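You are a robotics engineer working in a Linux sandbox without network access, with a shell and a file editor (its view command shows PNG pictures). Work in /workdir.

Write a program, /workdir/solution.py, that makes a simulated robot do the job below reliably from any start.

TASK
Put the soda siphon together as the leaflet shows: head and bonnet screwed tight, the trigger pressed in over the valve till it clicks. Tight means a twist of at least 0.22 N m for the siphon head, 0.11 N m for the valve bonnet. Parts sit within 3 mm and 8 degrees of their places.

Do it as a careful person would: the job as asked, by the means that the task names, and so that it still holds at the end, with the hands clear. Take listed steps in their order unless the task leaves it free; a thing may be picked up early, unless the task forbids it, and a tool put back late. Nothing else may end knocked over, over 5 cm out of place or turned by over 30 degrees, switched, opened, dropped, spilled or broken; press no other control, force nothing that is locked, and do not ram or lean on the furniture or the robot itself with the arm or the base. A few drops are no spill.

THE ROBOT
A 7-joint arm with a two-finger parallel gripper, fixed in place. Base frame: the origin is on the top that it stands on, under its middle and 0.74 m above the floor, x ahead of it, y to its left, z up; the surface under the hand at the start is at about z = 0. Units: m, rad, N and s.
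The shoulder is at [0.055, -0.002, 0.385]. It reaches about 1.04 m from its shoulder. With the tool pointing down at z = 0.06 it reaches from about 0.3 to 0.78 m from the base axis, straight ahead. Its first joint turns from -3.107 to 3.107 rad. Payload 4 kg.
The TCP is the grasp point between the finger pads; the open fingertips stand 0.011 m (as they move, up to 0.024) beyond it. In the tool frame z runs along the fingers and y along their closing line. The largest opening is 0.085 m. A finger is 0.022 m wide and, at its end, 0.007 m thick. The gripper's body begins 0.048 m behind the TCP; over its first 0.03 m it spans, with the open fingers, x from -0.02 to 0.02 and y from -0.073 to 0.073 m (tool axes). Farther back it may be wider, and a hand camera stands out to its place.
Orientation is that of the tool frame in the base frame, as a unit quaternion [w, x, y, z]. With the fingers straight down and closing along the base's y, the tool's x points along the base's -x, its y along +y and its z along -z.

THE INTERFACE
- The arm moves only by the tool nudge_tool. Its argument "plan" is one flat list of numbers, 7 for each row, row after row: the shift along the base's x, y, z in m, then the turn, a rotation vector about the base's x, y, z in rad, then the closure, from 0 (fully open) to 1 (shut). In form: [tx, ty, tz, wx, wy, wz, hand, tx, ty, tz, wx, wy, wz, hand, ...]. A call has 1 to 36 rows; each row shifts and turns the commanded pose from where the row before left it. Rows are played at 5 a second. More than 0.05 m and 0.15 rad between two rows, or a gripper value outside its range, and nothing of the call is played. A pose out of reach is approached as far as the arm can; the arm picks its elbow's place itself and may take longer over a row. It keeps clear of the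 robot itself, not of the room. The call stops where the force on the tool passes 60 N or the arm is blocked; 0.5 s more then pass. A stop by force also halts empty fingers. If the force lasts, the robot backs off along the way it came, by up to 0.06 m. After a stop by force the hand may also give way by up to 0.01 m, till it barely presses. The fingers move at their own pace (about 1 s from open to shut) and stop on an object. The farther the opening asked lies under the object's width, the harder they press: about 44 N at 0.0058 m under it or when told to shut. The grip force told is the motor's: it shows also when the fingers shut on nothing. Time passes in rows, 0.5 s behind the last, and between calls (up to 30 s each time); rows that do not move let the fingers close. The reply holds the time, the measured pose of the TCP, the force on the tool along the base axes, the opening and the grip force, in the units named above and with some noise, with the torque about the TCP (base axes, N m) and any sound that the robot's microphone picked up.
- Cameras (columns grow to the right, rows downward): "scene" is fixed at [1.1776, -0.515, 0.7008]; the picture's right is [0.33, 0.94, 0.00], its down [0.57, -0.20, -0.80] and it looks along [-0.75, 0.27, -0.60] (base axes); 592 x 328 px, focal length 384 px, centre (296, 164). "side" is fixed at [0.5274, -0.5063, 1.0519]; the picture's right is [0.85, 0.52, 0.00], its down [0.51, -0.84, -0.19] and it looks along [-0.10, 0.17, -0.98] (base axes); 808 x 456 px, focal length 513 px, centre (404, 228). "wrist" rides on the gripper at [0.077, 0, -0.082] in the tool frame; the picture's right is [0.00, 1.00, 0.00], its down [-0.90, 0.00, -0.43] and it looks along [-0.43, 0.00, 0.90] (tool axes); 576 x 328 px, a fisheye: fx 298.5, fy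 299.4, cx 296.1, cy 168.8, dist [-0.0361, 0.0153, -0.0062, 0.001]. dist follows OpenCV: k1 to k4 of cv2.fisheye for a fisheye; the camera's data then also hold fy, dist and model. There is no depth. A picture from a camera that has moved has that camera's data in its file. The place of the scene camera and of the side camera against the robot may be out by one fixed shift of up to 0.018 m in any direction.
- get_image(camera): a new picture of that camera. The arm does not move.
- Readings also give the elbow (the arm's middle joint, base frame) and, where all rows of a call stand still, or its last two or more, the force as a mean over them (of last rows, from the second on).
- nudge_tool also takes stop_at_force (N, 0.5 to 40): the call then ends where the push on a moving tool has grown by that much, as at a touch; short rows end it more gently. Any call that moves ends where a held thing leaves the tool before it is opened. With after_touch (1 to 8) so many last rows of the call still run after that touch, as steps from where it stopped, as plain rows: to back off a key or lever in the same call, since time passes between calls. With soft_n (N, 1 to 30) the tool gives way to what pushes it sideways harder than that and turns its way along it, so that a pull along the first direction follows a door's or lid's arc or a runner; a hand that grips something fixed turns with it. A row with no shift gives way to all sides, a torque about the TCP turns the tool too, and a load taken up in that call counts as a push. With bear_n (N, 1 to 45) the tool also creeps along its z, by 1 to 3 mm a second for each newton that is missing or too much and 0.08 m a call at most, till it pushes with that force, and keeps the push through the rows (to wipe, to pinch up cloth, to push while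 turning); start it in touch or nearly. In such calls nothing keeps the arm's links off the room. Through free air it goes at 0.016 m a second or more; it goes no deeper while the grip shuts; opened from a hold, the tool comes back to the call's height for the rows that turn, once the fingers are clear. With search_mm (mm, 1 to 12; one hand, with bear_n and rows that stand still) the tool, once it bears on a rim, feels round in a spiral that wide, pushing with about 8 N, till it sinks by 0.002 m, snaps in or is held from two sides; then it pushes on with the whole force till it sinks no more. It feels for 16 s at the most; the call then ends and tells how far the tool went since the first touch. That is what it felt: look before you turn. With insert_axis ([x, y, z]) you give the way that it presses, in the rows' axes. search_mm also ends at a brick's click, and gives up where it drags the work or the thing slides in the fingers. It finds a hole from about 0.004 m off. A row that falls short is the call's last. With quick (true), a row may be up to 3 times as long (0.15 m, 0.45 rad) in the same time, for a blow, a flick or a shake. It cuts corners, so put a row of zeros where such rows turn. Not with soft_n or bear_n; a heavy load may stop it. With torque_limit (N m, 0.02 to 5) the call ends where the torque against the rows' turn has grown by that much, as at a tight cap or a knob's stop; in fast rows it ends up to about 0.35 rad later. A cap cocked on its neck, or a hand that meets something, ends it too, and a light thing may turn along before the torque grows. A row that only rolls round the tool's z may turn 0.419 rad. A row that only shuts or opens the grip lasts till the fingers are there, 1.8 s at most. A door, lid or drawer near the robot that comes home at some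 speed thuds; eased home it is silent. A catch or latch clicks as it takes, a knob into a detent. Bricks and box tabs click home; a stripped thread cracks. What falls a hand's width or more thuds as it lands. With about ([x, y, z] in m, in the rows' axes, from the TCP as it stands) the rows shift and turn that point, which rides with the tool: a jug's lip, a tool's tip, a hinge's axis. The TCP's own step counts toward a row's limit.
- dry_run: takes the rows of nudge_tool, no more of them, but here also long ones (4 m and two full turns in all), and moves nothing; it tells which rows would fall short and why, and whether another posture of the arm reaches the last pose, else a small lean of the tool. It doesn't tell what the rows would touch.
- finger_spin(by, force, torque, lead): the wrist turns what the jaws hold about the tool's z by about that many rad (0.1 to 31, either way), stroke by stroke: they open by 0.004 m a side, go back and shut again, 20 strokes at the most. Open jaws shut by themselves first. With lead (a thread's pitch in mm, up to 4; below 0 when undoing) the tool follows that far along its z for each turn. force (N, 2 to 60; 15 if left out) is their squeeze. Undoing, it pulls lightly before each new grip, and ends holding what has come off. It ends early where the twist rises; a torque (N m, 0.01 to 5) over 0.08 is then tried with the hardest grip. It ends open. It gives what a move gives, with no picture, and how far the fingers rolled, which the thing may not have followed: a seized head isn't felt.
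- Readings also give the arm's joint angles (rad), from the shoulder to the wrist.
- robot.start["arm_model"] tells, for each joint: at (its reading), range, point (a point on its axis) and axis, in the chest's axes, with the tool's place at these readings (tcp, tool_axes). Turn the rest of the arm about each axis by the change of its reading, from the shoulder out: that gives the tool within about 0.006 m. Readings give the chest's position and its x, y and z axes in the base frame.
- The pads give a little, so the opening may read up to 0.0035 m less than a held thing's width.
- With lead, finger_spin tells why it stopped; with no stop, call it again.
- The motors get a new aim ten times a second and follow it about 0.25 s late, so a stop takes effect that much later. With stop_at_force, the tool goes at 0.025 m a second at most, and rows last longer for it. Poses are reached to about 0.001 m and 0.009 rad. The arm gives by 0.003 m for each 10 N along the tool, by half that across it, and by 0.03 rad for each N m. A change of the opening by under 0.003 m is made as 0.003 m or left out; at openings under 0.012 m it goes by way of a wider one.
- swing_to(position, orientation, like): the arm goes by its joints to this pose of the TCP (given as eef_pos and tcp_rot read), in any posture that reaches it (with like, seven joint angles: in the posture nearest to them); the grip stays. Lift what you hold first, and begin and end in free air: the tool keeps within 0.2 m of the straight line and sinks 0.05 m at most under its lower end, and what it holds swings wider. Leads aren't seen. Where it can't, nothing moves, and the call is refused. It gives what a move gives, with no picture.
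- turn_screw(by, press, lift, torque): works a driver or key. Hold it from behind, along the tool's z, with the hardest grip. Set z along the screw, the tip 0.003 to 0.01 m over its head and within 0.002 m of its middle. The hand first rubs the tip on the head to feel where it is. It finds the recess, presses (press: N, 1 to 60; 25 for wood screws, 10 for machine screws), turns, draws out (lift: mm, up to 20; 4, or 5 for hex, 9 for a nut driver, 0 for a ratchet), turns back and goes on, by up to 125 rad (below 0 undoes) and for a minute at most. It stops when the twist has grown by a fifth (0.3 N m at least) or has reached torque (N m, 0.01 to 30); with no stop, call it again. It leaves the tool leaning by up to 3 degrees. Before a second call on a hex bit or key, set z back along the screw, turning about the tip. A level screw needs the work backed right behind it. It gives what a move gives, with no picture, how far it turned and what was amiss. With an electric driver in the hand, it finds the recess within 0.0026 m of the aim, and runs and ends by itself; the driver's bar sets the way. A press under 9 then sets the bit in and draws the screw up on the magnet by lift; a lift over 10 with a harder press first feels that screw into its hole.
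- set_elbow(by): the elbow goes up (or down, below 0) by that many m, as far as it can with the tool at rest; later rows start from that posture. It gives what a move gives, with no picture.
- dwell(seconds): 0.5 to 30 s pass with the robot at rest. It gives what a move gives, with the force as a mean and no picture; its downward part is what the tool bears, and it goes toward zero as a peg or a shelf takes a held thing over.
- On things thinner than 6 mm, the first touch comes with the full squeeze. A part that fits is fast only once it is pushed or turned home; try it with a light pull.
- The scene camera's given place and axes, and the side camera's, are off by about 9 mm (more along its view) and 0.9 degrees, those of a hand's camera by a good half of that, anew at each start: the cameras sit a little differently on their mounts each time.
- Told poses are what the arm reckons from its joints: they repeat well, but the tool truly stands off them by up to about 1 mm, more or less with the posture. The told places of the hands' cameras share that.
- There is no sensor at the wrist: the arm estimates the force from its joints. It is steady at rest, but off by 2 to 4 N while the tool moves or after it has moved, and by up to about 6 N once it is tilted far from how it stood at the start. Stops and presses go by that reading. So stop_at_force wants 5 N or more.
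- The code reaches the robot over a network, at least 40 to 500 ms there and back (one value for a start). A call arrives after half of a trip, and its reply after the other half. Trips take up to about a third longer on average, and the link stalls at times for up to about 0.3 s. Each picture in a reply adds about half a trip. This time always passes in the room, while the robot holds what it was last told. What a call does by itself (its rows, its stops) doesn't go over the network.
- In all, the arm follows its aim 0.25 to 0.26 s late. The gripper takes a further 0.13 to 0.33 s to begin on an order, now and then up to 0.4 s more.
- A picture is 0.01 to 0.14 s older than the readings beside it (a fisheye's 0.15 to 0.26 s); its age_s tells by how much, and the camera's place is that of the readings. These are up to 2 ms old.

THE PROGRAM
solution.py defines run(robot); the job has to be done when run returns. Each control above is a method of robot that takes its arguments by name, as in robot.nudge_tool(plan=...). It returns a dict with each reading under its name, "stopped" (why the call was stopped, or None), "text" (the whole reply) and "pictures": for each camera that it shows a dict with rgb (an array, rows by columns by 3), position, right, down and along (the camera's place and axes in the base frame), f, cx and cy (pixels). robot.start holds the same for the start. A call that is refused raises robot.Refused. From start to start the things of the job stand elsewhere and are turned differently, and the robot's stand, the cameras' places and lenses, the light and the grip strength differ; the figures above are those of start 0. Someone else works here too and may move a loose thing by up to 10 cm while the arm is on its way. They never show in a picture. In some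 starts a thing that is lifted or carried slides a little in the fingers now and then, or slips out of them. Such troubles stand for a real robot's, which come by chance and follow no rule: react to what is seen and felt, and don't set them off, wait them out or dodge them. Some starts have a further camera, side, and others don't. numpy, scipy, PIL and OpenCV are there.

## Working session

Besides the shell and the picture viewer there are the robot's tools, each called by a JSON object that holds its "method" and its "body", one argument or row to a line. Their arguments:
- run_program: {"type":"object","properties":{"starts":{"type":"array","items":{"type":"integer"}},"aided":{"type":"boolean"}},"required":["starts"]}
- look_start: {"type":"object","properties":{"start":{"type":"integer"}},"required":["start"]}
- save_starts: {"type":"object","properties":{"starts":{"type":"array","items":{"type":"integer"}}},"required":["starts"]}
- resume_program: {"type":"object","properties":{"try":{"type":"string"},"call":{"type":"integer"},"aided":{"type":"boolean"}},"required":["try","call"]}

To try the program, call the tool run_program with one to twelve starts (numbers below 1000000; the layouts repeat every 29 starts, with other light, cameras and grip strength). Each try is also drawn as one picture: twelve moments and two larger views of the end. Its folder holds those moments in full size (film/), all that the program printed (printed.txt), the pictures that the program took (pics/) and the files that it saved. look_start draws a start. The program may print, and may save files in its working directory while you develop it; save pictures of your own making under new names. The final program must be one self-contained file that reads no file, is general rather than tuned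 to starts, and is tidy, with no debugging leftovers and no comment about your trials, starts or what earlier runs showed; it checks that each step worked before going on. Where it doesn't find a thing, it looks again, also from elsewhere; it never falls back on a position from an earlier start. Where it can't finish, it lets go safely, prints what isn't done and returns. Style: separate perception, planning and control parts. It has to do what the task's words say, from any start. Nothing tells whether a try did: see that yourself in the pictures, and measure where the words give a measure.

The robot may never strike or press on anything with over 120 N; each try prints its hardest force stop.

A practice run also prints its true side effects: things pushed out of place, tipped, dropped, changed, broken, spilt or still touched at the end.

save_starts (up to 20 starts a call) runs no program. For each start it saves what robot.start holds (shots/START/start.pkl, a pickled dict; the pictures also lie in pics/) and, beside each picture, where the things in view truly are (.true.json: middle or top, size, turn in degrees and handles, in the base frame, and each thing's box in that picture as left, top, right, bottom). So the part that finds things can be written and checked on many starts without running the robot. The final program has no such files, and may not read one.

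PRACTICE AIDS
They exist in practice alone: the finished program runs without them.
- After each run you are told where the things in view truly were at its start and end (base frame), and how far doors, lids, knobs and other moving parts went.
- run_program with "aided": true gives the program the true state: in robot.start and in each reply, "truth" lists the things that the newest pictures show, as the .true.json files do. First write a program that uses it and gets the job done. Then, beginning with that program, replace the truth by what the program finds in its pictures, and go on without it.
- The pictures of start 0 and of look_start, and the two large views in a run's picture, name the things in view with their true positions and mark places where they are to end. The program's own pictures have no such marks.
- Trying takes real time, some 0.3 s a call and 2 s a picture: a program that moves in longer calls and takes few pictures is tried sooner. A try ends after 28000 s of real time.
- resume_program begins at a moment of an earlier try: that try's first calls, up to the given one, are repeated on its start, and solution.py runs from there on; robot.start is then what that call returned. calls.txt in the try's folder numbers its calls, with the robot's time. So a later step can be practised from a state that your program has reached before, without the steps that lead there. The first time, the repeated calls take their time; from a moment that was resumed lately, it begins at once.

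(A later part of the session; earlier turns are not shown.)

```bash
cd /workdir && cp -r src bak/src_032 && wc -l src/*.py && cat src/e2_lookout.py
```

```text
   304 src/a_geometry.py
   135 src/b_models.py
   239 src/c1_vision.py
   325 src/c2_finding.py
   294 src/d1_planning.py
   229 src/d2_handling.py
   219 src/e1_arm.py
   236 src/e2_lookout.py
   366 src/e3_job.py
  2347 total


class Lookout:
    """Takes the hand camera round, and keeps the world up to date with what it sees."""

    ASLANT, CLOSE, WIDE = (0.16, (0.7, 0.5, 0.9)), (0.18, (0.5, 0.3, 0.7)), (0.36, (0.25, 0.45))
    SURVEY = [(-0.27, -0.03), (0.27, -0.03)]
    FARTHER = [(0, -0.14), (0, 0.1), (-0.3, 0.2), (0.3, 0.2), (-0.48, -0.1), (0.48, -0.1), (-0.5, 0.2), (0.5, 0.2)]

    def __init__(self, arm, mover, planner):
        self.arm, self.mover, self.planner, self.world = arm, mover, planner, planner.world
        self.finder, self.mount = Finder(self.world), np.eye(4)
        self.bench = None       # under the bottle, its y axis toward the wall

    def view(self):
        return View(self.arm.picture("wrist"), self.mount, Thing(finger_shape(self.arm.width), self.arm.pose))

    def views_from(self, poses):
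        """A view from each of the tool poses that can be reached."""
        views = []
        for T in poses:
            with suppress(Setback):
                self.mover.travel(T)
                views.append(self.view())
        return views

    def look_at(self, target, gap, slants, count, skip=(), views=()):
        """Some views, and this many more of a point, from unlike directions."""
        views = list(views)
        for _ in range(count):
            others = [unit(view.eye - target) for view in views]
            choices = self.planner.viewpoints(target, gap, slants, self.arm.joints, self.arm.width, others, skip)
            for T, posture in itertools.islice(choices, 4):
                with suppress(Setback):
                    self.mover.travel(T, posture)
                    views.append(self.view())
                    break
        return views

    def look_round(self, middle, height, side_step=0):
        """Views down on a point, from all round it."""
        outward = atan2(middle[1], middle[0])
        yaws = np.radians([135, 45, -45, -135]) * (1 if self.arm.joints[6] > 0 else -1)
        return self.views_from(shift(*middle[:2], height) @ pointing_down(outward + yaw) @ shift(0, side * side_step, 0)
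                               for yaw, side in zip(yaws, (1, -1, 1, -1)))

    def bottle_guesses(self):
        """Where the bottle seems to stand: in the first pictures, then in new ones from here and there."""
        def best(views):
            found = sorted((self.finder.fixture("bottle", [view]) for view in views), key=lambda pair: -pair[1])
            return spaced([thing.middle for thing, quality in found if quality > PLAUSIBLE], 0.1)

        yield from best(View(picture) for picture in self.arm.robot.start["pictures"].values())
        for azimuth in np.radians([-60, -20, 20, 60]):
            views = self.views_from([shift(0.42 * heading(azimuth) + 0.4 * Z) @ pointing_down(azimuth + pi)])
            yield from best([*views, View(self.arm.picture("scene"))])

    def find_siphon(self):
        """Finds the bottle and its holder, and by them how the hand camera sits. Gives the views."""
        for guess in self.bottle_guesses():
            views = self.look_round(guess, 0.34, side_step=0.06)
            found = [(view, *self.finder.fixture("bottle", [view])) for view in views]
            places = {view: thing.pose[:3, 3] for view, thing, quality in found if quality > SURE}
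            if len(places) >= 3:
                break
        else:
            raise Setback("the bottle wasn't found")
        middle = np.mean(list(places.values()), axis=0)
        self.mount = shift(np.mean([(middle - place) @ view.pose[:3, :3] for view, place in places.items()], axis=0))
        bottle = self.world.things["bottle"] = Thing(BOTTLE, shift(middle))
        self.mount = calibrate([bottle], views, self.mount, (6, 4, 3, 2, 1.5))
        holder = self.world.things["holder"] = self.finder.fixture("holder", views, [bottle.middle])[0]
        self.mount = calibrate([bottle, holder], views, self.mount, (3, 2, 1.5, 1, 1))
        return views

    def find_leaflet(self, views):
        """Finds the leaflet: the tallest thing on the table, with the wall behind it."""
        bottle, table = self.world.things["bottle"], self.world.table
        for azimuth in circle(6):
            table.update(views, [])
            table.trace()
            leaflet, quality = self.finder.fixture("leaflet", views)
            if quality > SURE and table.outline is not None:
                self.world.things["leaflet"] = replace(leaflet, slack=4 * MM)
                self.world.unknown_below = BOTTLE.vertices[:, 2].max()
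                self.place_wall()
                return
            views = views + self.views_from([shift(bottle.middle + 0.3 * Z) @ pointing_down(azimuth)])
        raise Setback("the leaflet wasn't found")

    def place_wall(self):
        """Puts the wall along the table's edge behind the leaflet."""
        things, table = self.world.things, self.world.table
        table.trace()
        normal = table.side_toward(things["leaflet"].pose[:3, 1])
        ground = np.vstack([table.outline[:, 0], apply(things["leaflet"].pose, LEAFLET.vertices)[:, :2]])
        self.world.wall = normal, (ground @ normal[:2]).max()
        self.bench = shift(things["bottle"].pose[:3, 3]) @ turn(Z, atan2(-normal[0], normal[1]))

    def spots(self, offsets):
        """Places on the table at some offsets from the bottle, but for those at the robot's foot."""
        places = (apply(self.bench, [*offset, 0]) for offset in offsets)
        return [place for place in places if hypot(*place[:2]) > 0.2]

    def look_over(self, place):
        """Wide views of a place on the table."""
        views = self.look_at(place + 30 * MM * Z, *self.WIDE, 2, skip=[*PARTS, *BOARDS])
        self.world.table.update(views, [self.world.things["leaflet"]])
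        return views

    def survey(self):
        """Finds everything on the table."""
        things = self.world.things
        views = self.find_siphon()
        self.find_leaflet(views)
        views += self.look_round(things["bottle"].middle, 0.205)
        for spot in self.spots(self.SURVEY):
            views += self.look_over(spot)
        self.place_wall()
        self.mount = calibrate([things["bottle"], things["holder"]], views, self.mount, (2, 1.5, 1, 1, 1))
        if edge_match(things["bottle"], views, [things["holder"]]) < 0.5:
            raise Setback("the hand camera's pictures don't agree on the bottle")
        for spot in self.spots(self.FARTHER):
            for name in BOARDS:
                board, quality = (None, 0) if name in things else self.finder.fixture(name, views)
                if quality > 1.25:
                    things[name] = replace(board, slack=2 * MM)
            if all(name in things for name in BOARDS):
                break
            views += self.look_over(spot)
        for name in ("tube", "head", "trigger", "bonnet", "seal", "stem", "spring"):
            self.note(PARTS[name], views)
        self.world.unknown_below = 0

    def note(self, part, views, near=None, radius=0.15, avoid=()):
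        """Puts a loose part in the world where it seems to lie, or takes it out. Gives the quality."""
        thing, quality = self.finder.part(part, views, near, radius, avoid)
        self.world.things.pop(part.name, None)
        if quality > PLAUSIBLE:
            self.world.things[part.name] = replace(thing, slack=3 * MM)
        return quality

    def locate(self, part, loose):
        """Finds a loose part anew and exactly, and checks on the other loose ones round it.

        It looks first where the part was last known, then where it was last dropped, then all over the table.
        """
        things, mistakes = self.world.things, []
        spots = self.spots(self.SURVEY + self.FARTHER)
        last = things[part.name].middle if part.name in things else self.arm.last_drop
        for spot in [None, last * [1, 1, 0], *sorted(spots, key=lambda spot: distance(spot, last))]:
            if spot is not None:
                self.note(part, self.look_over(spot), avoid=mistakes)
            for _ in range(3):
                if part.name not in things:
                    break
                guess = things[part.name].middle
                views = self.look_at(guess, *self.CLOSE, 2, skip=(part.name, *BOARDS))
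                if views and self.settle(part, views, guess):
                    self.refresh([other for other in loose if other is not part], views, guess)
                    return things[part.name]
                if part.name not in things:
                    mistakes.append(guess)
        raise Lost("it wasn't found")

    def settle(self, part, views, guess):
        """Whether close views leave no doubt of where a part lies. If not, it is noted where it seems to be."""
        things = self.world.things
        quality = self.note(part, views, guess)
        if PLAUSIBLE < quality < SURE + 0.15 and distance(things[part.name].middle, guess) < 0.04:
            views = self.look_at(things[part.name].middle, *self.CLOSE, 1, (part.name, *BOARDS), views)
            quality = self.note(part, views, guess)
        if quality > SURE and distance(things[part.name].middle, guess) < 0.05:
            return True
        if self.note(part, views[-1:], guess) < SURE and part.name in things:
            del things[part.name]
        return False

    def refresh(self, parts, views, middle):
        """Checks on those of some parts that were lying near a point."""
        for part in parts:
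            thing = self.world.things.get(part.name)
            if thing and distance(thing.middle, middle) < 0.12:
                clues = self.finder.clues(part.name, part.shape, views)
                if clues.best_views(thing, 1) and clues.quality(clues.refine(thing.pose, FLAT)) < PLAUSIBLE:
                    self.note(part, views, thing.middle)

    def confirm(self, part):
        """The pose of a part that the hand is about to take, as seen from where the hand is."""
        known = self.world.things[part.name]
        clues = self.finder.clues(part.name, part.shape, [self.view()])
        seen = clues.refine(known.pose, np.array([1 * MM, 1 * MM, 0, 0, 0, 0.02]))
        is_there = clues.quality(seen) > PLAUSIBLE or edge_match(seen, clues.views, clues.screens) > 0.5
        if not is_there or distance(seen.middle, known.middle) > 4 * MM:
            raise Setback("it no longer lies where it was seen")
        self.world.things[part.name] = seen
        return seen.pose

    def held(self, view):
        """The part in the hand, where a view shows it."""
        arm = self.arm
        return self.finder.in_hand(arm.grip.part, arm.held, arm.pose @ shift(0, 0, fingertip(arm.width) - 6 * MM), view)

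    def drift(self, name, views, screens=()):
        """How far a thing stands from its known place, as the hand sees it now."""
        thing = self.world.things[name]
        screens = [*screens, *(other for other in self.world.things.values() if other is not thing)]
        spread = np.array([0.8 * MM, 0.8 * MM, 0.2 * MM, 0, 0, 0])
        return fit(thing, views, spread, (3, 2, 1.5, 1, 1), screens).middle - thing.middle

    def inspect(self, part, place):
        """Looks whether a part is on the siphon. Puts it in the world as it is seen there, or takes it out."""
        things, views = self.world.things, []
        find, count = (self.finder.in_valve, 3) if part.name in ("stem", "spring") else (self.finder.on_siphon, 2)
        top = apply(place, part.shape.vertices[:, 2].max() * Z)
        for _ in range(2):
            views = self.look_at(top, *self.ASLANT, count, list(things), views)
            if not views:
                raise Setback("the siphon can't be looked at")
            if part.name == "bonnet":
                self.refit_head(views)
            thing = find(part, place, views)
            if thing:
                things[part.name] = replace(thing, slack=0)
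                return thing
        things.pop(part.name, None)
        return None

    def refit_head(self, views):
        """Follows the head, which turns a little with the bottle in its holder."""
        things = self.world.things
        screens = [thing for name, thing in things.items() if name != "head"]
        spread = np.array([0.5 * MM, 0.5 * MM, 0, 0, 0, 0.1])
        guesses = [Thing(HEAD, things["head"].pose @ turn(Z, yaw), 0) for yaw in np.radians([0, -7, -14, -21, 7])]
        fits = [fit(guess, views, spread, (4, 3, 2, 1.5, 1, 1), screens, guess.pose) for guess in guesses]
        things["head"] = max(fits, key=lambda head: edge_match(head, views, screens))
```

```bash
cd /workdir && cat src/c2_finding.py
```

```text
class Clues:
    """What some views tell about a shape that is sought, leaving out what other things cover."""

    def __init__(self, shape, views, others=(), grounds=()):
        """The grounds are things that the shape may lie on; they hide its edges but cover no colours."""
        self.shape, self.views, self.screens = shape, views, [*others, *grounds]
        self.known, self.maps = [], []
        for view in views:
            covered = np.zeros(view.rgb.shape[:2], np.uint8)
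            for other in others:
                if (other.middle - view.eye) @ view.pose[:3, 2] > 0:
                    view.silhouette(other.shape.solids, other.pose, covered)
            known = (view.unblocked > cv2.dilate(covered, np.ones((3, 3), np.uint8))).astype(np.float32)
            self.known.append(known)
            self.maps.append({colour: view.evidence(colour) * known for colour in shape.samples})

    def blobs(self, colour, height):
        """Where patches of a colour, of a size that suits the shape, meet a level plane."""
        area, places = 4 * np.prod(np.sort(self.shape.half)[:2]), []
        for view, maps in zip(self.views, self.maps):
            patches = cv2.morphologyEx((maps[colour] > 0.2).astype(np.uint8), cv2.MORPH_CLOSE, np.ones((3, 3)))
            _, _, stats, centres = cv2.connectedComponentsWithStats(patches)
            points = view.on_plane(centres[1:], height)
            sizes = stats[1:, cv2.CC_STAT_AREA] * (np.linalg.norm(points - view.eye, axis=1) / view.focal[0]) ** 2
            good = (stats[1:, cv2.CC_STAT_AREA] > 5) & (sizes > 0.08 * area) & (sizes < 40 * self.shape.radius ** 2)
            places += list(points[good])
        return places

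    def fill(self, poses, nearest=5):
        """For each of an array of poses, how well the colours there bear the shape out."""
        middles = poses[..., :3, :3] @ self.shape.middle + poses[..., :3, 3]
        middle = middles.reshape(-1, 3).mean(axis=0)
        worth = np.array([(0.1 + view.shows(middle[None])[0]) / view.pixel_size(middle) ** 2 for view in self.views])
        total, seen = 0, 0
        for i in np.argsort(-worth)[:nearest]:
            view = self.views[i]
            for colour, points in self.shape.samples.items():
                placed = points @ np.swapaxes(poses[..., :3, :3], -1, -2) + poses[..., None, :3, 3]
                pixels = view.project(placed.reshape(-1, len(points), 3))
                total += view.sample(self.maps[i][colour], pixels).sum(axis=1) * worth[i]
                seen += (0.2 + 0.8 * view.sample(self.known[i], pixels)).sum(axis=1) * worth[i]
        return (total / seen).reshape(poses.shape[:-2])

    def cover(self, poses):
        """For each of an array of poses, how much of the shape's colour its outlines take in, and how little else."""
        solid, total = self.shape.solids[0], np.zeros(poses.shape[:-2])
        corners = solid.corners @ np.swapaxes(poses[..., :3, :3], -1, -2) + poses[..., None, :3, 3]
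        for view, maps in zip(self.views, self.maps):
            small = cv2.resize(maps[solid.colour], None, fx=0.25, fy=0.25, interpolation=cv2.INTER_AREA)
            pixels = np.clip(view.project(corners) / 4, -500, 500).astype(np.int32)
            for index in np.ndindex(total.shape):
                mask = cv2.fillConvexPoly(np.zeros(small.shape, np.uint8), cv2.convexHull(pixels[index]), 1)
                total[index] += np.vdot(small, mask)
        return total

    def climb(self, poses, score, leaning=False):
        """The poses, each slid and turned on its top to where it scores best, and their scores."""
        poses, radius = np.array(poses), self.shape.radius
        for step in radius * np.array([0.4, 0.3, 0.2, 0.15, 0.1, 0.07, 0.05, 0.03] if not leaning else
                                      [0.2, 0.2, 0.15, 0.15, 0.1, 0.1, 0.07, 0.07, 0.05, 0.05, 0.03, 0.03]):
            around = np.tile(np.eye(4), (len(poses), 1, 1))
            around[:, :3, 3] = poses[:, :3, :3] @ self.shape.middle + poses[:, :3, 3]
            moves = [np.eye(4)] + [shift(step * heading(a)) for a in circle(6)]
            moves += [turn(Z, sign * step / radius) for sign in (1, -1)]
            if leaning:
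                moves += [shift(0, 0, sign * step / 2) for sign in (1, -1)]
                moves += [turn(heading(a), step / radius) for a in circle(6)]
            tried = around[:, None] @ np.array(moves) @ (np.linalg.inv(around) @ poses)[:, None]
            scores = score(tried)
            poses = tried[np.arange(len(poses)), scores.argmax(axis=1)]
        return poses, scores.max(axis=1)

    def best_views(self, thing, count):
        points = apply(thing.pose, np.vstack(list(self.shape.samples.values())))
        worth = [view.sample(known, view.project(points)[None]).mean() ** 2 / view.pixel_size(thing.middle)
                 for view, known in zip(self.views, self.known)]
        return [i for i in np.argsort(worth)[::-1][:count] if worth[i] > 0.15 * max(worth)]

    def colour_match(self, thing):
        """Near 1 where a thing fills its outline with its colours, and they don't spill over it."""
        inside, outside, area, rim = 0, 0, 1, 1
        for i in self.best_views(thing, 4):
            view, maps, known = self.views[i], self.maps[i], self.known[i]
            values, whole = np.full(known.shape, -1, np.float32), np.zeros(known.shape, np.uint8)
            for colour in maps:
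                mask = view.silhouette([solid for solid in self.shape.solids if solid.colour == colour], thing.pose)
                values, whole = np.where(mask, np.maximum(values, maps[colour]), values), whole | mask
            ring = cv2.dilate(whole, np.ones((13, 13), np.uint8)) > cv2.dilate(whole, np.ones((5, 5), np.uint8))
            inside += values[whole > 0].sum()
            area += (0.2 + 0.8 * known[whole > 0]).sum()
            outside += np.max([maps[colour][ring] for colour in maps], axis=0).clip(0).sum()
            rim += known[ring].sum()
        return inside / area - 2 * outside / rim

    def quality(self, thing):
        """Well over 1 for a thing that is truly there, by its colours and its edges."""
        views = [self.views[i] for i in self.best_views(thing, 4)]
        return self.colour_match(thing) + self.shape.shine + edge_match(thing, views, self.screens) if views else -1.0

    def shortlist(self, seeds, count, score):
        """The likeliest poses, from lists of first guesses, one list for each place."""
        climbs = [self.climb(poses, score) for poses in seeds]
        matches = [self.colour_match(Thing(self.shape, poses[fills.argmax()])) for poses, fills in climbs]
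        return [T for i in np.argsort(matches)[::-1][:3] if matches[i] > max(matches) - 0.35
                for T in distinct(*climbs[i], self.shape, count)]

    def refine(self, T, spread, count=4):
        thing = Thing(self.shape, T)
        views = [self.views[i] for i in self.best_views(thing, count)]
        wide = [6, 4] if self.shape.radius > 0.07 else []
        return fit(thing, views, spread, wide + [3, 2, 2, 1.5, 1, 1], self.screens) if views else thing


def distinct(poses, scores, shape, count):
    """The best-scored poses, leaving out those that put the shape much where a better one does."""
    points, kept = np.vstack(list(shape.samples.values())), []
    for i in np.argsort(scores)[::-1]:
        placed = apply(poses[i], points)
        gaps = [np.linalg.norm(placed[:, None] - apply(T, points), axis=2).min(axis=1).max() for T in kept
                if T[2, :3] @ poses[i][2, :3] > 0.5]
        if min(gaps, default=1) > 0.25 * shape.radius + 2 * MM:
            kept.append(poses[i])
        if len(kept) == count:
            break
    return kept


def spaced(places, gap):
    kept = []
    for place in places:
        if all(np.linalg.norm(place[:2] - other[:2]) > gap for other in kept):
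            kept.append(place)
    return kept


class Table:
    """A map of where the views have shown the bare table."""

    CELL, CORNER, CELLS = 5 * MM, np.array([-0.4, -1.0]), (400, 340)

    def __init__(self):
        rows, columns = np.indices(self.CELLS)
        self.points = np.dstack([self.CORNER[0] + columns * self.CELL, self.CORNER[1] + rows * self.CELL, 0 * rows])
        self.bare, self.outline = np.zeros(self.CELLS, bool), None

    def update(self, views, screens):
        for view in views:
            covered = np.zeros(view.rgb.shape[:2], np.uint8)
            for thing in screens:
                view.silhouette(thing.shape.solids, thing.pose, covered)
            bare = ((view.evidence("table") > 0.5) & (view.unblocked > covered)).astype(np.uint8)
            steep = np.linalg.norm(self.points - view.eye, axis=2) < 2.2 * view.eye[2]
            self.bare |= steep & (view.sample(cv2.erode(bare, np.ones((3, 3))), view.project(self.points)) > 0)

    def trace(self):
        """Draws the outline round what has been seen of the table."""
        solid = cv2.morphologyEx(self.bare.astype(np.uint8), cv2.MORPH_OPEN, np.ones((5, 5)))
        _, labels, stats, _ = cv2.connectedComponentsWithStats(solid)
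        areas = stats[1:, cv2.CC_STAT_AREA]
        large = 1 + np.flatnonzero(areas > max(0.02 / self.CELL ** 2, 0.2 * areas.max(initial=0)))
        if len(large):
            self.outline = cv2.convexHull(self.points[np.isin(labels, large)][:, :2].astype(np.float32))

    def side_toward(self, direction):
        """The outward normal of that side of the table which faces most nearly in a direction."""
        angle = radians(cv2.minAreaRect(self.outline)[2])
        return max((heading(angle + quarter) for quarter in circle(4)), key=lambda normal: normal @ direction)

    def bare_share(self, point, radius):
        """How much of the ground round a point has been seen to be bare table."""
        near = np.hypot(self.points[..., 0] - point[0], self.points[..., 1] - point[1]) < radius
        return self.bare[near].sum() / max(near.sum(), 1)

    def depth(self, point):
        """How far inside the table's edge a point lies."""
        if self.outline is None:
            return 1.0
        return cv2.pointPolygonTest(self.outline, (float(point[0]), float(point[1])), True)


PLAUSIBLE, SURE = 0.55, 0.9
FLAT = np.array([5 * MM, 5 * MM, 0, 0, 0, 0.15])
LEANING = np.array([5 * MM, 5 * MM, 4 * MM, 0.15, 0.15, 0.15])


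class Finder:
    """Finds the fixtures and the parts in views."""

    def __init__(self, world):
        self.world, self.table = world, world.table

    def clues(self, name, shape, views, on_siphon=False):
        others = {other: thing for other, thing in self.world.things.items() if other != name}
        grounds = list(others) if on_siphon else [board for board in BOARDS if board in others and name in PARTS]
        return Clues(shape, views, [others[other] for other in others if other not in grounds],
                     [others[ground] for ground in grounds])

    def fixture(self, name, views, places=None):
        """A fixture that stands on the table, and its quality."""
        shape = FIXTURES[name]
        clues = self.clues(name, shape, views)
        if places is None:
            places = [place for place in clues.blobs(shape.solids[0].colour, shape.solids[0].vertices[:, 2].mean())
                      if self.table.depth(place) > 0 and 0.1 < hypot(*place[:2]) < 1.1]
        seeds = [[shift(*place[:2], 0) @ turn(Z, yaw) for yaw in ([0] if shape is BOTTLE else circle(8))]
                 for place in spaced(places, 0.5 * shape.radius)]
        poses = clues.shortlist(seeds, 2, clues.cover if shape is LEAFLET else clues.fill)
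        poses += [turned(T, pi * Z) for T in poses if name in BOARDS]
        things = [clues.refine(T, FLAT * [4, 4, 0, 0, 0, 1]) for T in poses]
        return max(((thing, clues.quality(thing)) for thing in things), key=lambda pair: pair[1],
                   default=(None, -1))

    def tops(self, place, reach):
        """The heights of the tops within reach of a place."""
        heights = {0.0}
        for board in (self.world.things[name] for name in BOARDS if name in self.world.things):
            beyond = (np.abs(apply(inverse(board.pose), place)) - board.shape.half)[:2].max()
            if beyond < -reach:
                return {BOARD_TOP}
            if beyond < reach:
                heights.add(BOARD_TOP)
        return heights

    def may_lean(self, name, thing):
        """Whether something stands near enough for the thing to lean on it."""
        box = thing.pose @ shift(thing.shape.middle)
        return self.world.box_clearance(box, np.zeros((1, 3)), thing.shape.half[None], skip=(name,)) < 6 * MM

    def part(self, part, views, near=None, radius=0.15, avoid=()):
        """A loose part, anywhere on the table or within a radius of a point, and its quality."""
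        shape = part.shape
        clues = self.clues(part.name, shape, views)

        def allowed(place):
            return (self.table.depth(place) > -0.01 and (near is None or distance(place[:2], near[:2]) < radius)
                    and all(distance(place[:2], other[:2]) > 20 * MM for other in avoid)
                    and hypot(*place[:2]) > 0.17 and self.table.bare_share(place, 0.09) > 0.2)

        places = [place for place in clues.blobs(shape.solids[-1].colour, 15 * MM) if allowed(place)]
        poses = clues.shortlist([[shift(*place[:2], top) @ turn(Z, yaw) @ shape.resting(up)
                                  for top in self.tops(place, shape.radius) for up in part.rests
                                  for yaw in ([0] if part.is_round and abs(up[2]) == 1 else circle(12))]
                                 for place in spaced(places, 0.5 * shape.radius)], 5, clues.fill)
        things = [clues.refine(T, FLAT) for T in poses]
        if part.name in BOARD_SEATS and "tube board" in self.world.things:
            seat = self.world.things["tube board"].pose @ BOARD_SEATS[part.name]
            things += [clues.refine(seat, FLAT)] if allowed(seat[:3, 3]) else []
        ranked = sorted(((clues.quality(thing), thing) for thing in things), key=lambda pair: -pair[0])
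        for _, thing in ranked[:3]:
            if self.may_lean(part.name, thing):
                for T in (thing.pose, clues.climb([thing.pose], clues.fill, leaning=True)[0][0]):
                    leaning = clues.refine(clues.refine(T, LEANING).pose, LEANING)
                    if np.abs((leaning.pose - thing.pose)[2]) @ [*shape.half, 1] > 2 * MM:
                        ranked.append((clues.quality(leaning) - 0.05, leaning))
        quality, thing = max(ranked, key=lambda pair: pair[0], default=(-1, None))
        return thing, quality

    @staticmethod
    def in_hand(part, expected, pads, view):
        """A held part, which may have slid along the pads or turned between them. The pads are a tool pose."""
        shape, clues, held = part.shape, Clues(part.shape, [view]), inverse(pads) @ expected

        def slides(poses):
            moves = inverse(pads) @ np.asarray(poses) @ inverse(held)
            return np.stack([moves[..., 0, 3] / (4 * MM), moves[..., 2, 3] / (4 * MM), moves[..., 0, 2] / 0.1], axis=-1)

        def merit(thing):
            slide = np.linalg.norm(slides(thing.pose))
            return edge_match(thing, [view]) + 0.3 * clues.colour_match(thing) - 0.03 * slide

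        grid = itertools.product(np.linspace(-8, 8, 13) * MM, np.linspace(-4, 8, 7) * MM, np.linspace(-0.21, 0.21, 7))
        poses = np.array([pads @ shift(x, 0, z) @ turn(Y, angle) @ held for x, z, angle in grid])
        steps, guesses = slides(poses), []
        for i in np.argsort(0.03 * np.linalg.norm(steps, axis=1) - outline_contrast(shape, expected, poses, view)):
            if len(guesses) < 8 and all(np.abs(steps[i] - steps[j]).max() > 0.6 for j in guesses):
                guesses.append(i)
        spread = np.array([1 * MM, 0.3 * MM, 1 * MM, 0.015, 0.04, 0.015])
        near = fit(Thing(shape, expected), [view], spread, (4, 3, 2, 1.5, 1, 1), frame=pads)
        far = max((fit(Thing(shape, T), [view], spread * [2, 1, 2, 1, 1.5, 1], (3, 2, 1.5, 1, 1), frame=pads)
                   for T in [expected, *poses[guesses]]), key=merit)
        return far if merit(far) > merit(near) + (0.2 if part.name in ("tube", "stem", "spring") else 0.01) else near

    def on_siphon(self, part, place, views):
        """A part at its place on the siphon, or resting over it. None if it isn't there."""
        clues = self.clues(part.name, part.shape, views, on_siphon=True)
        spread = np.array([1.5 * MM, 1.5 * MM, 3 * MM, 0.06, 0.06, 0 if part.is_round else 0.12])
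        guesses = [shift(0, 0, height - place[2, 3]) @ place for height in {part.seat, part.release, part.entry}]
        if part.name == "head":
            cores = [fit(Thing(HEAD_CORE, T), views, spread, (3, 2, 2, 1.5, 1, 1), clues.screens) for T in guesses]
            things = [self.head_round(max(cores, key=lambda core: edge_match(core, views, clues.screens)), clues)]
        else:
            things = [clues.refine(T, spread) for T in guesses]
        best = max(things, key=clues.quality)
        return best if clues.quality(best) > PLAUSIBLE else None

    @staticmethod
    def head_round(core, clues):
        """The whole head, turned about its round core so that its spout and socket are where the views have them."""
        poses = np.array([core.pose @ turn(Z, yaw) for yaw in circle(60)])
        qualities = np.array([clues.quality(Thing(HEAD, T)) for T in poses])
        peaks = np.flatnonzero((qualities >= np.roll(qualities, 1)) & (qualities >= np.roll(qualities, -1)))
        spread = np.array([0.5 * MM, 0.5 * MM, 1 * MM, 0.02, 0.02, 0.3])
        heads = [fit(Thing(HEAD, poses[i]), clues.views, spread, (3, 2, 2, 1.5, 1, 1), clues.screens, poses[i])
                 for i in sorted(peaks, key=lambda i: -qualities[i])[:4]]
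        return max(heads, key=lambda head: clues.quality(head) + 0.1 * head.pose[:3, 0] @ core.pose[:3, 0])

    def in_valve(self, part, place, views):
        """The stem or the spring in the head, or None. Both are told by where the stem's brass rod shows."""
        def blueness(radius, low, high):
            """The least, in any view, along the near side of a stretch of the axis. Shiny brass may look grey in some."""
            least = np.inf
            for view in views:
                toward = unit((view.eye - place[:3, 3]) * [1, 1, 0])
                line = place[:3, 3] * [1, 1, 0] + radius * toward + np.linspace(low * Z, high * Z, 6)
                lines = line + np.multiply.outer(mm(-1, 0, 1), np.cross(Z, toward))[:, None]
                least = min(least, view.sample(view.hues, view.project(lines))[..., 1].mean(axis=1).min())
            return least

        mouth = PARTS["stem"].entry
        foot, tip = blueness(*mm(5.2, 202.5, 206)) < 0, blueness(*mm(3.2, 211, 220)) < -0.2
        heights = {("stem", True, True): part.seat, ("spring", False, True): part.seat, ("spring", False, False): mouth}
        height = heights.get((part.name, foot, tip))
        return height and Thing(part.shape, shift(0, 0, height - place[2, 3]) @ place)
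```

```bash
cd /workdir && cat src/e3_job.py
```

```text
class Fitter:
    """Picks parts up and sets them into their places."""

    def __init__(self, arm, mover, lookout):
        self.arm, self.mover, self.lookout, self.world = arm, mover, lookout, lookout.world

    def pick(self, transfer):
        arm, grip, part = self.arm, transfer.grip, transfer.grip.part
        planned = self.world.things[part.name].pose
        arm.set_opening(grip.hold.opening)
        self.mover.travel(transfer.source @ grip.tool @ shift(0, 0, -BACK_OFF), transfer.pick_posture)
        source = self.lookout.confirm(part) @ inverse(planned) @ transfer.source
        arm.take(source @ grip.tool, grip.hold, BACK_OFF - 10 * MM)
        arm.grip = replace(grip, tool=centred(inverse(source) @ arm.pose, grip.hold))
        del self.world.things[part.name]
        arm.rise(transfer.lift)

    def align(self, target, base):
        """The tool pose that has the held part at a target on a base, by a fresh look at both."""
        arm, part = self.arm, self.arm.grip.part
        view = self.lookout.view()
        held = self.lookout.held(view)
        arm.grip = replace(arm.grip, tool=inverse(held.pose) @ arm.pose)
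        if part.name != "trigger":
            target = pose(turned(held.pose, rotvec_onto(held.pose[:3, 2], target[:3, 2]))[:3, :3], target[:3, 3])
        return shift(self.lookout.drift(base, [view], [held]) if base else 0 * Z) @ target @ arm.grip.tool

    def carry(self, transfer, rise, base):
        """Brings the held part over its target and lines it up. Gives the tool pose that sets it down."""
        arm = self.arm
        self.mover.travel(shift(0, 0, rise) @ transfer.target @ arm.grip.tool, transfer.place_posture)
        for _ in range(3):
            tool = self.align(transfer.target, base)
            above = shift(0, 0, rise) @ tool
            correction = separation(above, arm.pose)
            arm.move(above, step=3 * MM, turn_step=0.04)
            if correction < 2 * MM:
                break
        return tool

    def let_go(self, on_siphon):
        arm, grip = self.arm, self.arm.grip
        self.world.things[grip.part.name] = Thing(grip.part.shape, arm.held, 0 if on_siphon else 3 * MM)
        withdraw = arm.withdraw_warily if grip.hold.overhung and on_siphon else arm.withdraw
        withdraw(grip.hold.loose, grip.way_out)

    def lay_down(self, transfer):
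        """Sets the held part down on the table."""
        self.arm.feel_to(shift(0, 0, -0.5 * MM) @ self.carry(transfer, LAY_RISE, None))
        self.let_go(on_siphon=False)

    def insert(self, transfer, rise, base):
        """Lowers the held part onto a base, feeling round for the hole if it catches on the rim."""
        arm, part = self.arm, self.arm.grip.part
        is_trigger = part.name == "trigger"
        entered = part.highest - part.release if is_trigger else 4.5 * MM
        for _ in range(3):
            tool, clicks = self.carry(transfer, rise, base), arm.clicks
            short = arm.feel_to(shift(0, 0, -1 * MM) @ tool)
            if short > entered:
                short = arm.feel_to(shift(0, 0, -1 * MM) @ tool, force=7)
            if short > entered:
                arm.bear_down(8, 2, search_mm=3)
                short = arm.pose[2, 3] - tool[2, 3]
            if short < entered and (not is_trigger or arm.press_to_click(clicks) or self.is_fast()):
                return self.let_go(on_siphon=True)
            arm.rise(tool[2, 3] + rise - arm.pose[2, 3])
        raise Setback("it doesn't go in")

    def is_fast(self):
        """Whether the held part withstands a light pull upward."""
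        arm = self.arm
        arm.rise(0.5 * MM)
        home = arm.aim
        if arm.feel_to(shift(0, 0, 8 * MM) @ home) < 3 * MM:
            return False
        arm.move(home)
        return True


class Fastener:
    """Presses and screws home the parts that have been set on the siphon, working from straight above."""

    WRIST_LIMIT = 2.75
    HEAD_PITCH = 2 * MM
    HEAD_LEAD = radians(22)     # how far a head turns past the yaw that it was started at

    def __init__(self, arm, mover, lookout, handler):
        self.arm, self.mover, self.lookout, self.handler = arm, mover, lookout, handler
        self.planner, self.world = handler.planner, lookout.world
        self.head_started = False

    def come_over(self, point, opening, yaws, twist=0):
        """Brings the hand over a point, with room for a twist of the wrist. Gives the tool pose at the point."""
        arm, choices = self.arm, []
        for yaw in yaws:
            tool = shift(point) @ pointing_down(yaw)
            found = self.planner.posture([tool @ shift(0, 0, -BACK_OFF), tool], arm.joints)
            if found:
                choices.append((found[0] + 2 * max(0, abs(found[1][6] - twist) - self.WRIST_LIMIT), tool, found[1]))
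        if not choices:
            raise Setback("it can't be reached from above")
        _, tool, posture = min(choices, key=lambda choice: choice[0])
        arm.set_opening(opening)
        self.mover.travel(tool @ shift(0, 0, -BACK_OFF), posture)
        return tool

    def press_seal(self):
        """Pushes the seal down the tube's spigot with both fingertips."""
        arm, opening, bottle = self.arm, 16.5 * MM, self.world.things["bottle"]
        height = PARTS["seal"].seat + 2 * SEAL.half[2] + fingertip(opening)
        tool = self.come_over([*bottle.middle[:2], height], opening, circle(8))
        tool = shift(self.lookout.drift("bottle", [self.lookout.view()])) @ tool
        arm.move(shift(0, 0, 20 * MM) @ tool)
        if arm.feel_to(shift(0, 0, -2 * MM) @ tool, force=10) > 3.5 * MM:
            arm.bear_down(20, 2)
        arm.rise(BACK_OFF)

    def press_trigger(self):
        """Pushes on the trigger, over its peg, with the shut fingertips until it clicks."""
        arm, trigger = self.arm, self.world.things["trigger"]
        top = apply(trigger.pose, TRIGGER.vertices[:, 2].max() * Z)
        tool = self.come_over(top + fingertip(0) * Z, 0, yaw_of(trigger.pose) + circle(4))
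        arm.move(shift(0, 0, 12 * MM) @ tool)
        clicks = arm.clicks
        arm.feel_to(shift(0, 0, -6 * MM) @ tool)
        arm.press_to_click(clicks)
        arm.rise(BACK_OFF)

    @cached_property
    def head_start(self):
        """The yaw to start the head at, so that it ends where the trigger can be brought to its socket."""
        things, trigger, yaws = self.world.things, PARTS["trigger"], circle(24)
        side_up = np.sign(things["trigger"].pose[2, 1]) if "trigger" in things else 0
        axis, head = shift(*things["bottle"].pose[:2, 3], 0), things.get("head")
        costs = []
        for yaw in yaws:
            things["head"] = Thing(HEAD, axis @ shift(0, 0, PARTS["head"].seat) @ turn(Z, yaw), 0)
            socket = axis @ shift(0, 0, trigger.release) @ turn(Z, yaw) @ shift(TRIGGER_SOCKET)
            costs.append(self.handler.sideways_cost(trigger, socket, self.arm.joints))
        things["head"] = head
        total = 0
        for side, cost in ((1, np.array(costs)), (-1, np.roll(costs, 12))):
            total = total + (1 if side == side_up else 0.3) * (cost + 0.5 * (np.roll(cost, 1) + np.roll(cost, -1)))
        return yaws[total.argmin()] + self.HEAD_LEAD

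    def head_grip(self):
        """Where the TCP is while the fingers have the head by its body."""
        return self.world.things["head"].pose[:3, 3] + (HEAD_BODY.low + fingertip(HEAD_BODY.width)) * Z

    def aim_head(self, angle):
        """Lifts the gripped head off its thread, turns it and sets it on again."""
        arm, head, seated = self.arm, self.world.things["head"], self.arm.aim
        arm.grip = Grip(PARTS["head"], HEAD_BODY, inverse(head.pose) @ arm.pose)
        if arm.feel_to(shift(0, 0, 10 * MM) @ seated, force=12) < 3 * MM:
            head.pose = head.pose @ turn(Z, -arm.roll(angle, 0.13, torque_limit=0.6))
        arm.feel_to(pose(turned(arm.aim, rotvec_onto(arm.aim[:3, 2], -Z))[:3, :3], seated[:3, 3] - 1 * MM * Z))
        arm.grip = None

    def turn_head(self, angle, step, **options):
        """Turns the gripped head clockwise, stroke by stroke. Tells whether the twist stopped it."""
        arm, head = self.arm, self.world.things["head"]
        while angle > 0.05:
            room = self.WRIST_LIMIT + arm.joints[6]
            if room < min(angle, 1.0):
                tool = shift(self.head_grip()) @ pointing_down(yaw_of(arm.pose) + pi)
                arm.set_opening(HEAD_BODY.opening)
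                arm.rise(26 * MM)
                arm.roll(-pi, 0.35)
                arm.take(tool, HEAD_BODY, 22 * MM)
                continue
            done = arm.roll(min(room, angle), step, **options)
            height = max(head.pose[2, 3] - self.HEAD_PITCH * done / (2 * pi), PARTS["head"].seat)
            head.pose = shift(*head.pose[:2, 3], height) @ turn(Z, yaw_of(head.pose) - done)
            if "torque" in arm.stopped:
                return True
            if arm.stopped or done < 0.02:
                raise Setback(f"it doesn't turn ({arm.stopped})")
            angle -= done
        return False

    def screw_head(self):
        """Turns the head down until the twist rises, then slowly on until it is well tight."""
        arm, yaw = self.arm, yaw_of(self.world.things["head"].pose)
        amiss = 0 if self.head_started else wrap(yaw - self.head_start)
        arm.take(self.come_over(self.head_grip(), HEAD_BODY.opening, yaw + circle(2), amiss), HEAD_BODY, 22 * MM)
        with arm.withdrawing(HEAD_BODY.opening):
            if abs(amiss) > radians(9):
                self.aim_head(amiss)
            self.head_started = True
            for _ in range(4):
                if not self.turn_head(10 * pi, 0.13, bear_n=6, torque_limit=0.45):
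                    break
                if self.turn_head(0.8, 0.03, torque_limit=0.6):
                    return
            raise Setback("it doesn't come tight")

    def screw_bonnet(self):
        """Starts the bonnet with a push, then spins it until the twist has stopped two calls running."""
        arm, bonnet = self.arm, self.world.things["bonnet"]
        hold = PARTS["bonnet"].holds[0]
        point = bonnet.pose[:3, 3] + (hold.low + 2 * MM + fingertip(hold.width)) * Z
        arm.take(self.come_over(point, hold.opening, circle(8), pi), hold, 22 * MM)
        with arm.withdrawing(hold.opening):
            arm.roll(min(pi, self.WRIST_LIMIT + arm.joints[6]), 0.13, bear_n=6, torque_limit=0.45)
            stops = 0
            for _ in range(6):
                arm.spin(by=8, force=15, torque=0.18, lead=1)
                stops = stops + 1 if "torque" in arm.stopped else 0
                if stops == 2:
                    return
            raise Setback("it doesn't come tight")


class Job:
    """The steps of the leaflet."""

    TRIES, SEARCHES = 12, 2
    HEADROOM = 10 * MM
    AWKWARD = 4.5               # the cost of a transfer over which a way by the table may be the safer one

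    def __init__(self, robot):
        self.arm, self.world = Arm(robot), World()
        self.planner = Planner(Kinematics(robot.start), self.world)
        self.mover, self.handler = Mover(self.arm, self.planner), Handler(self.planner)
        self.lookout = Lookout(self.arm, self.mover, self.planner)
        self.fitter = Fitter(self.arm, self.mover, self.lookout)
        self.fastener = Fastener(self.arm, self.mover, self.lookout, self.handler)
        self.loose = list(PARTS.values())

    @property
    def base(self):
        """What the next part goes onto."""
        return "bottle" if PARTS["head"] in self.loose else "head"

    def place_of(self, part, height):
        T = self.world.things[self.base].pose
        upright = shift(*T[:2, 3], height) @ turn(Z, yaw_of(T))
        return upright @ shift(TRIGGER_SOCKET) if part.name == "trigger" else upright

    def assemble(self):
        self.mover.rise_clear()
        self.lookout.survey()
        for part in PARTS.values():
            self.mount(part)
            self.loose.remove(part)

    def mount(self, part):
        """Fits a part. Each round begins with where the part is seen to be, and takes it on from there."""
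        fasten = {"seal": self.fastener.press_seal, "head": self.fastener.screw_head,
                  "bonnet": self.fastener.screw_bonnet, "trigger": self.fastener.press_trigger}.get(part.name)
        at_siphon, fastened, searches = False, False, 0
        for _ in range(self.TRIES):
            try:
                if self.arm.grip:
                    self.put_aside()
                    at_siphon = False
                state = self.state_of(part) if at_siphon else "loose"
                if state == "home" and (fastened or part.name not in ("head", "bonnet")):
                    return
                at_siphon, fastened = True, False
                if fasten and state in ("home", "set on"):
                    fasten()
                    fastened = True
                else:
                    self.bring(part, seen=state != "loose")
            except Setback as setback:
                print(f"The {part.name}: {setback}.")
                at_siphon = self.may_be_on_siphon(part, setback)
                searches += isinstance(setback, Lost)
                if searches == self.SEARCHES:
                    break
        raise Setback(f"the {part.name} couldn't be fitted")

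    def may_be_on_siphon(self, part, setback):
        """Whether a part was last known near the siphon's top, or is lost altogether."""
        thing = self.world.things.get(part.name)
        if thing is None and not isinstance(setback, Dropped):
            return True
        last = thing.middle if thing else self.arm.last_drop
        return last[2] > 0.1 and distance(last[:2], self.place_of(part, 0)[:2, 3]) < 0.08

    def state_of(self, part):
        """Whether a part is home on the siphon, only set on it, askew on it or loose."""
        seat, known = self.place_of(part, part.seat), self.world.things.get(part.name)
        if known and part.name == "head":
            seat = pose(turn(Z, yaw_of(known.pose))[:3, :3], seat[:3, 3])
        thing = self.lookout.inspect(part, seat)
        if thing is None:
            return "loose"
        above_neck = max(0, PARTS["tube"].entry - part.seat) * Z * (part.name == "tube")
        offset, tilt = apply(thing.pose, above_neck) - apply(seat, above_neck), tilt_of(thing.pose)
        if hypot(*offset[:2]) > 3.5 * MM or tilt > radians(20) or thing.pose[2, 3] > part.highest:
            return "askew"
        if part.name != "trigger":
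            upright = thing.pose[:3, 3] if part.name == "head" else seat[:3, 3] + offset[2] * Z
            self.world.things[part.name] = Thing(part.shape, shift(upright) @ turn(Z, yaw_of(thing.pose)), 0)
        return "home" if offset[2] < 2 * MM and tilt < radians(7) else "set on"

    def bring(self, part, seen):
        """Takes a part to its place on the siphon, by way of the table if no one grip does for both ends."""
        place, rise = self.place_of(part, part.release), part.entry - part.release + self.HEADROOM
        targets = np.array([place @ turn(Z, yaw) for yaw in circle(1 if part.name == "trigger" else 24)])
        for _ in range(4):
            thing = self.world.things[part.name] if seen else self.lookout.locate(part, self.loose)
            costs = 0
            if part.name == "head":
                targets = shift(place[:3, 3]) @ np.array([turn(Z, self.fastener.head_start + a) for a in circle(24)])
                costs = 0.4 * (circle(24) > 0)
            direct = self.handler.transfer(part, thing.pose, targets, costs, rise, self.arm.joints)
            transfer = None
            if not direct or direct.cost > self.AWKWARD:
                transfer = self.handler.stopover(part, thing.pose, self.free_spots(part), targets, rise, self.arm.joints)
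            if direct and (not transfer or direct.cost < transfer.cost + 0.5):
                self.fitter.pick(direct)
                return self.fitter.insert(direct, rise, "bonnet" if part.name == "trigger" else self.base)
            if not transfer:
                break
            self.fitter.pick(transfer)
            self.fitter.lay_down(transfer)
            seen = False
        raise Setback("no way was found to take it")

    def free_spots(self, part):
        """Places on the bare table, well within reach and away from its edge, with room for a part and the hand."""
        table, bottle, spots = self.world.table, self.world.things["bottle"].pose[:3, 3], []
        for radius, azimuth in itertools.product(np.arange(0.36, 0.68, 0.03), np.arange(-1.6, 1.6, 0.06)):
            spot = radius * heading(azimuth)
            room = self.world.box_clearance(shift(spot), np.zeros((1, 3)), np.array([[0, 0, 0.2]]), (part.name,), 0.1)
            if room > 0.04 and table.depth(spot) > 0.07 and table.bare_share(spot, 0.06) > 0.85:
                openness = room + 0.7 * min(table.depth(spot), 0.13) + 0.5 * min(distance(spot, bottle), 0.2)
                spots.append((0.5 * abs(radius - 0.52) - openness, spot))
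        if not spots:
            raise Setback("there is no room on the table")
        return spaced([spot for _, spot in sorted(spots, key=lambda pair: pair[0])], 0.1)[:3]

    def put_aside(self):
        """Lays the held part down on a free spot."""
        arm = self.arm
        transfer = self.handler.laying(arm.grip, self.free_spots(arm.grip.part), arm.joints)
        if not transfer:
            raise Setback("no way was found to lay it down")
        self.fitter.lay_down(transfer)

    def leave(self):
        """Lays down whatever is held, and takes the hand clear."""
        if self.arm.grip:
            with suppress(Setback):
                self.put_aside()
        if self.arm.grip:
            with suppress(Setback), self.arm.withdrawing(self.arm.grip.hold.opening):
                self.arm.feel_to(shift(0, 0, -self.arm.grip.part.shape.lowest(self.arm.held)) @ self.arm.aim, 8 * MM)
        with suppress(Setback):
            self.mover.rise_clear()


def run(robot):
    job = Job(robot)
    try:
        job.assemble()
        print("The siphon is put together.")
    except Setback as setback:
        print(f"Not finished: {setback}. Still to be fitted: {', '.join(part.name for part in job.loose)}.")
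    job.leave()
```

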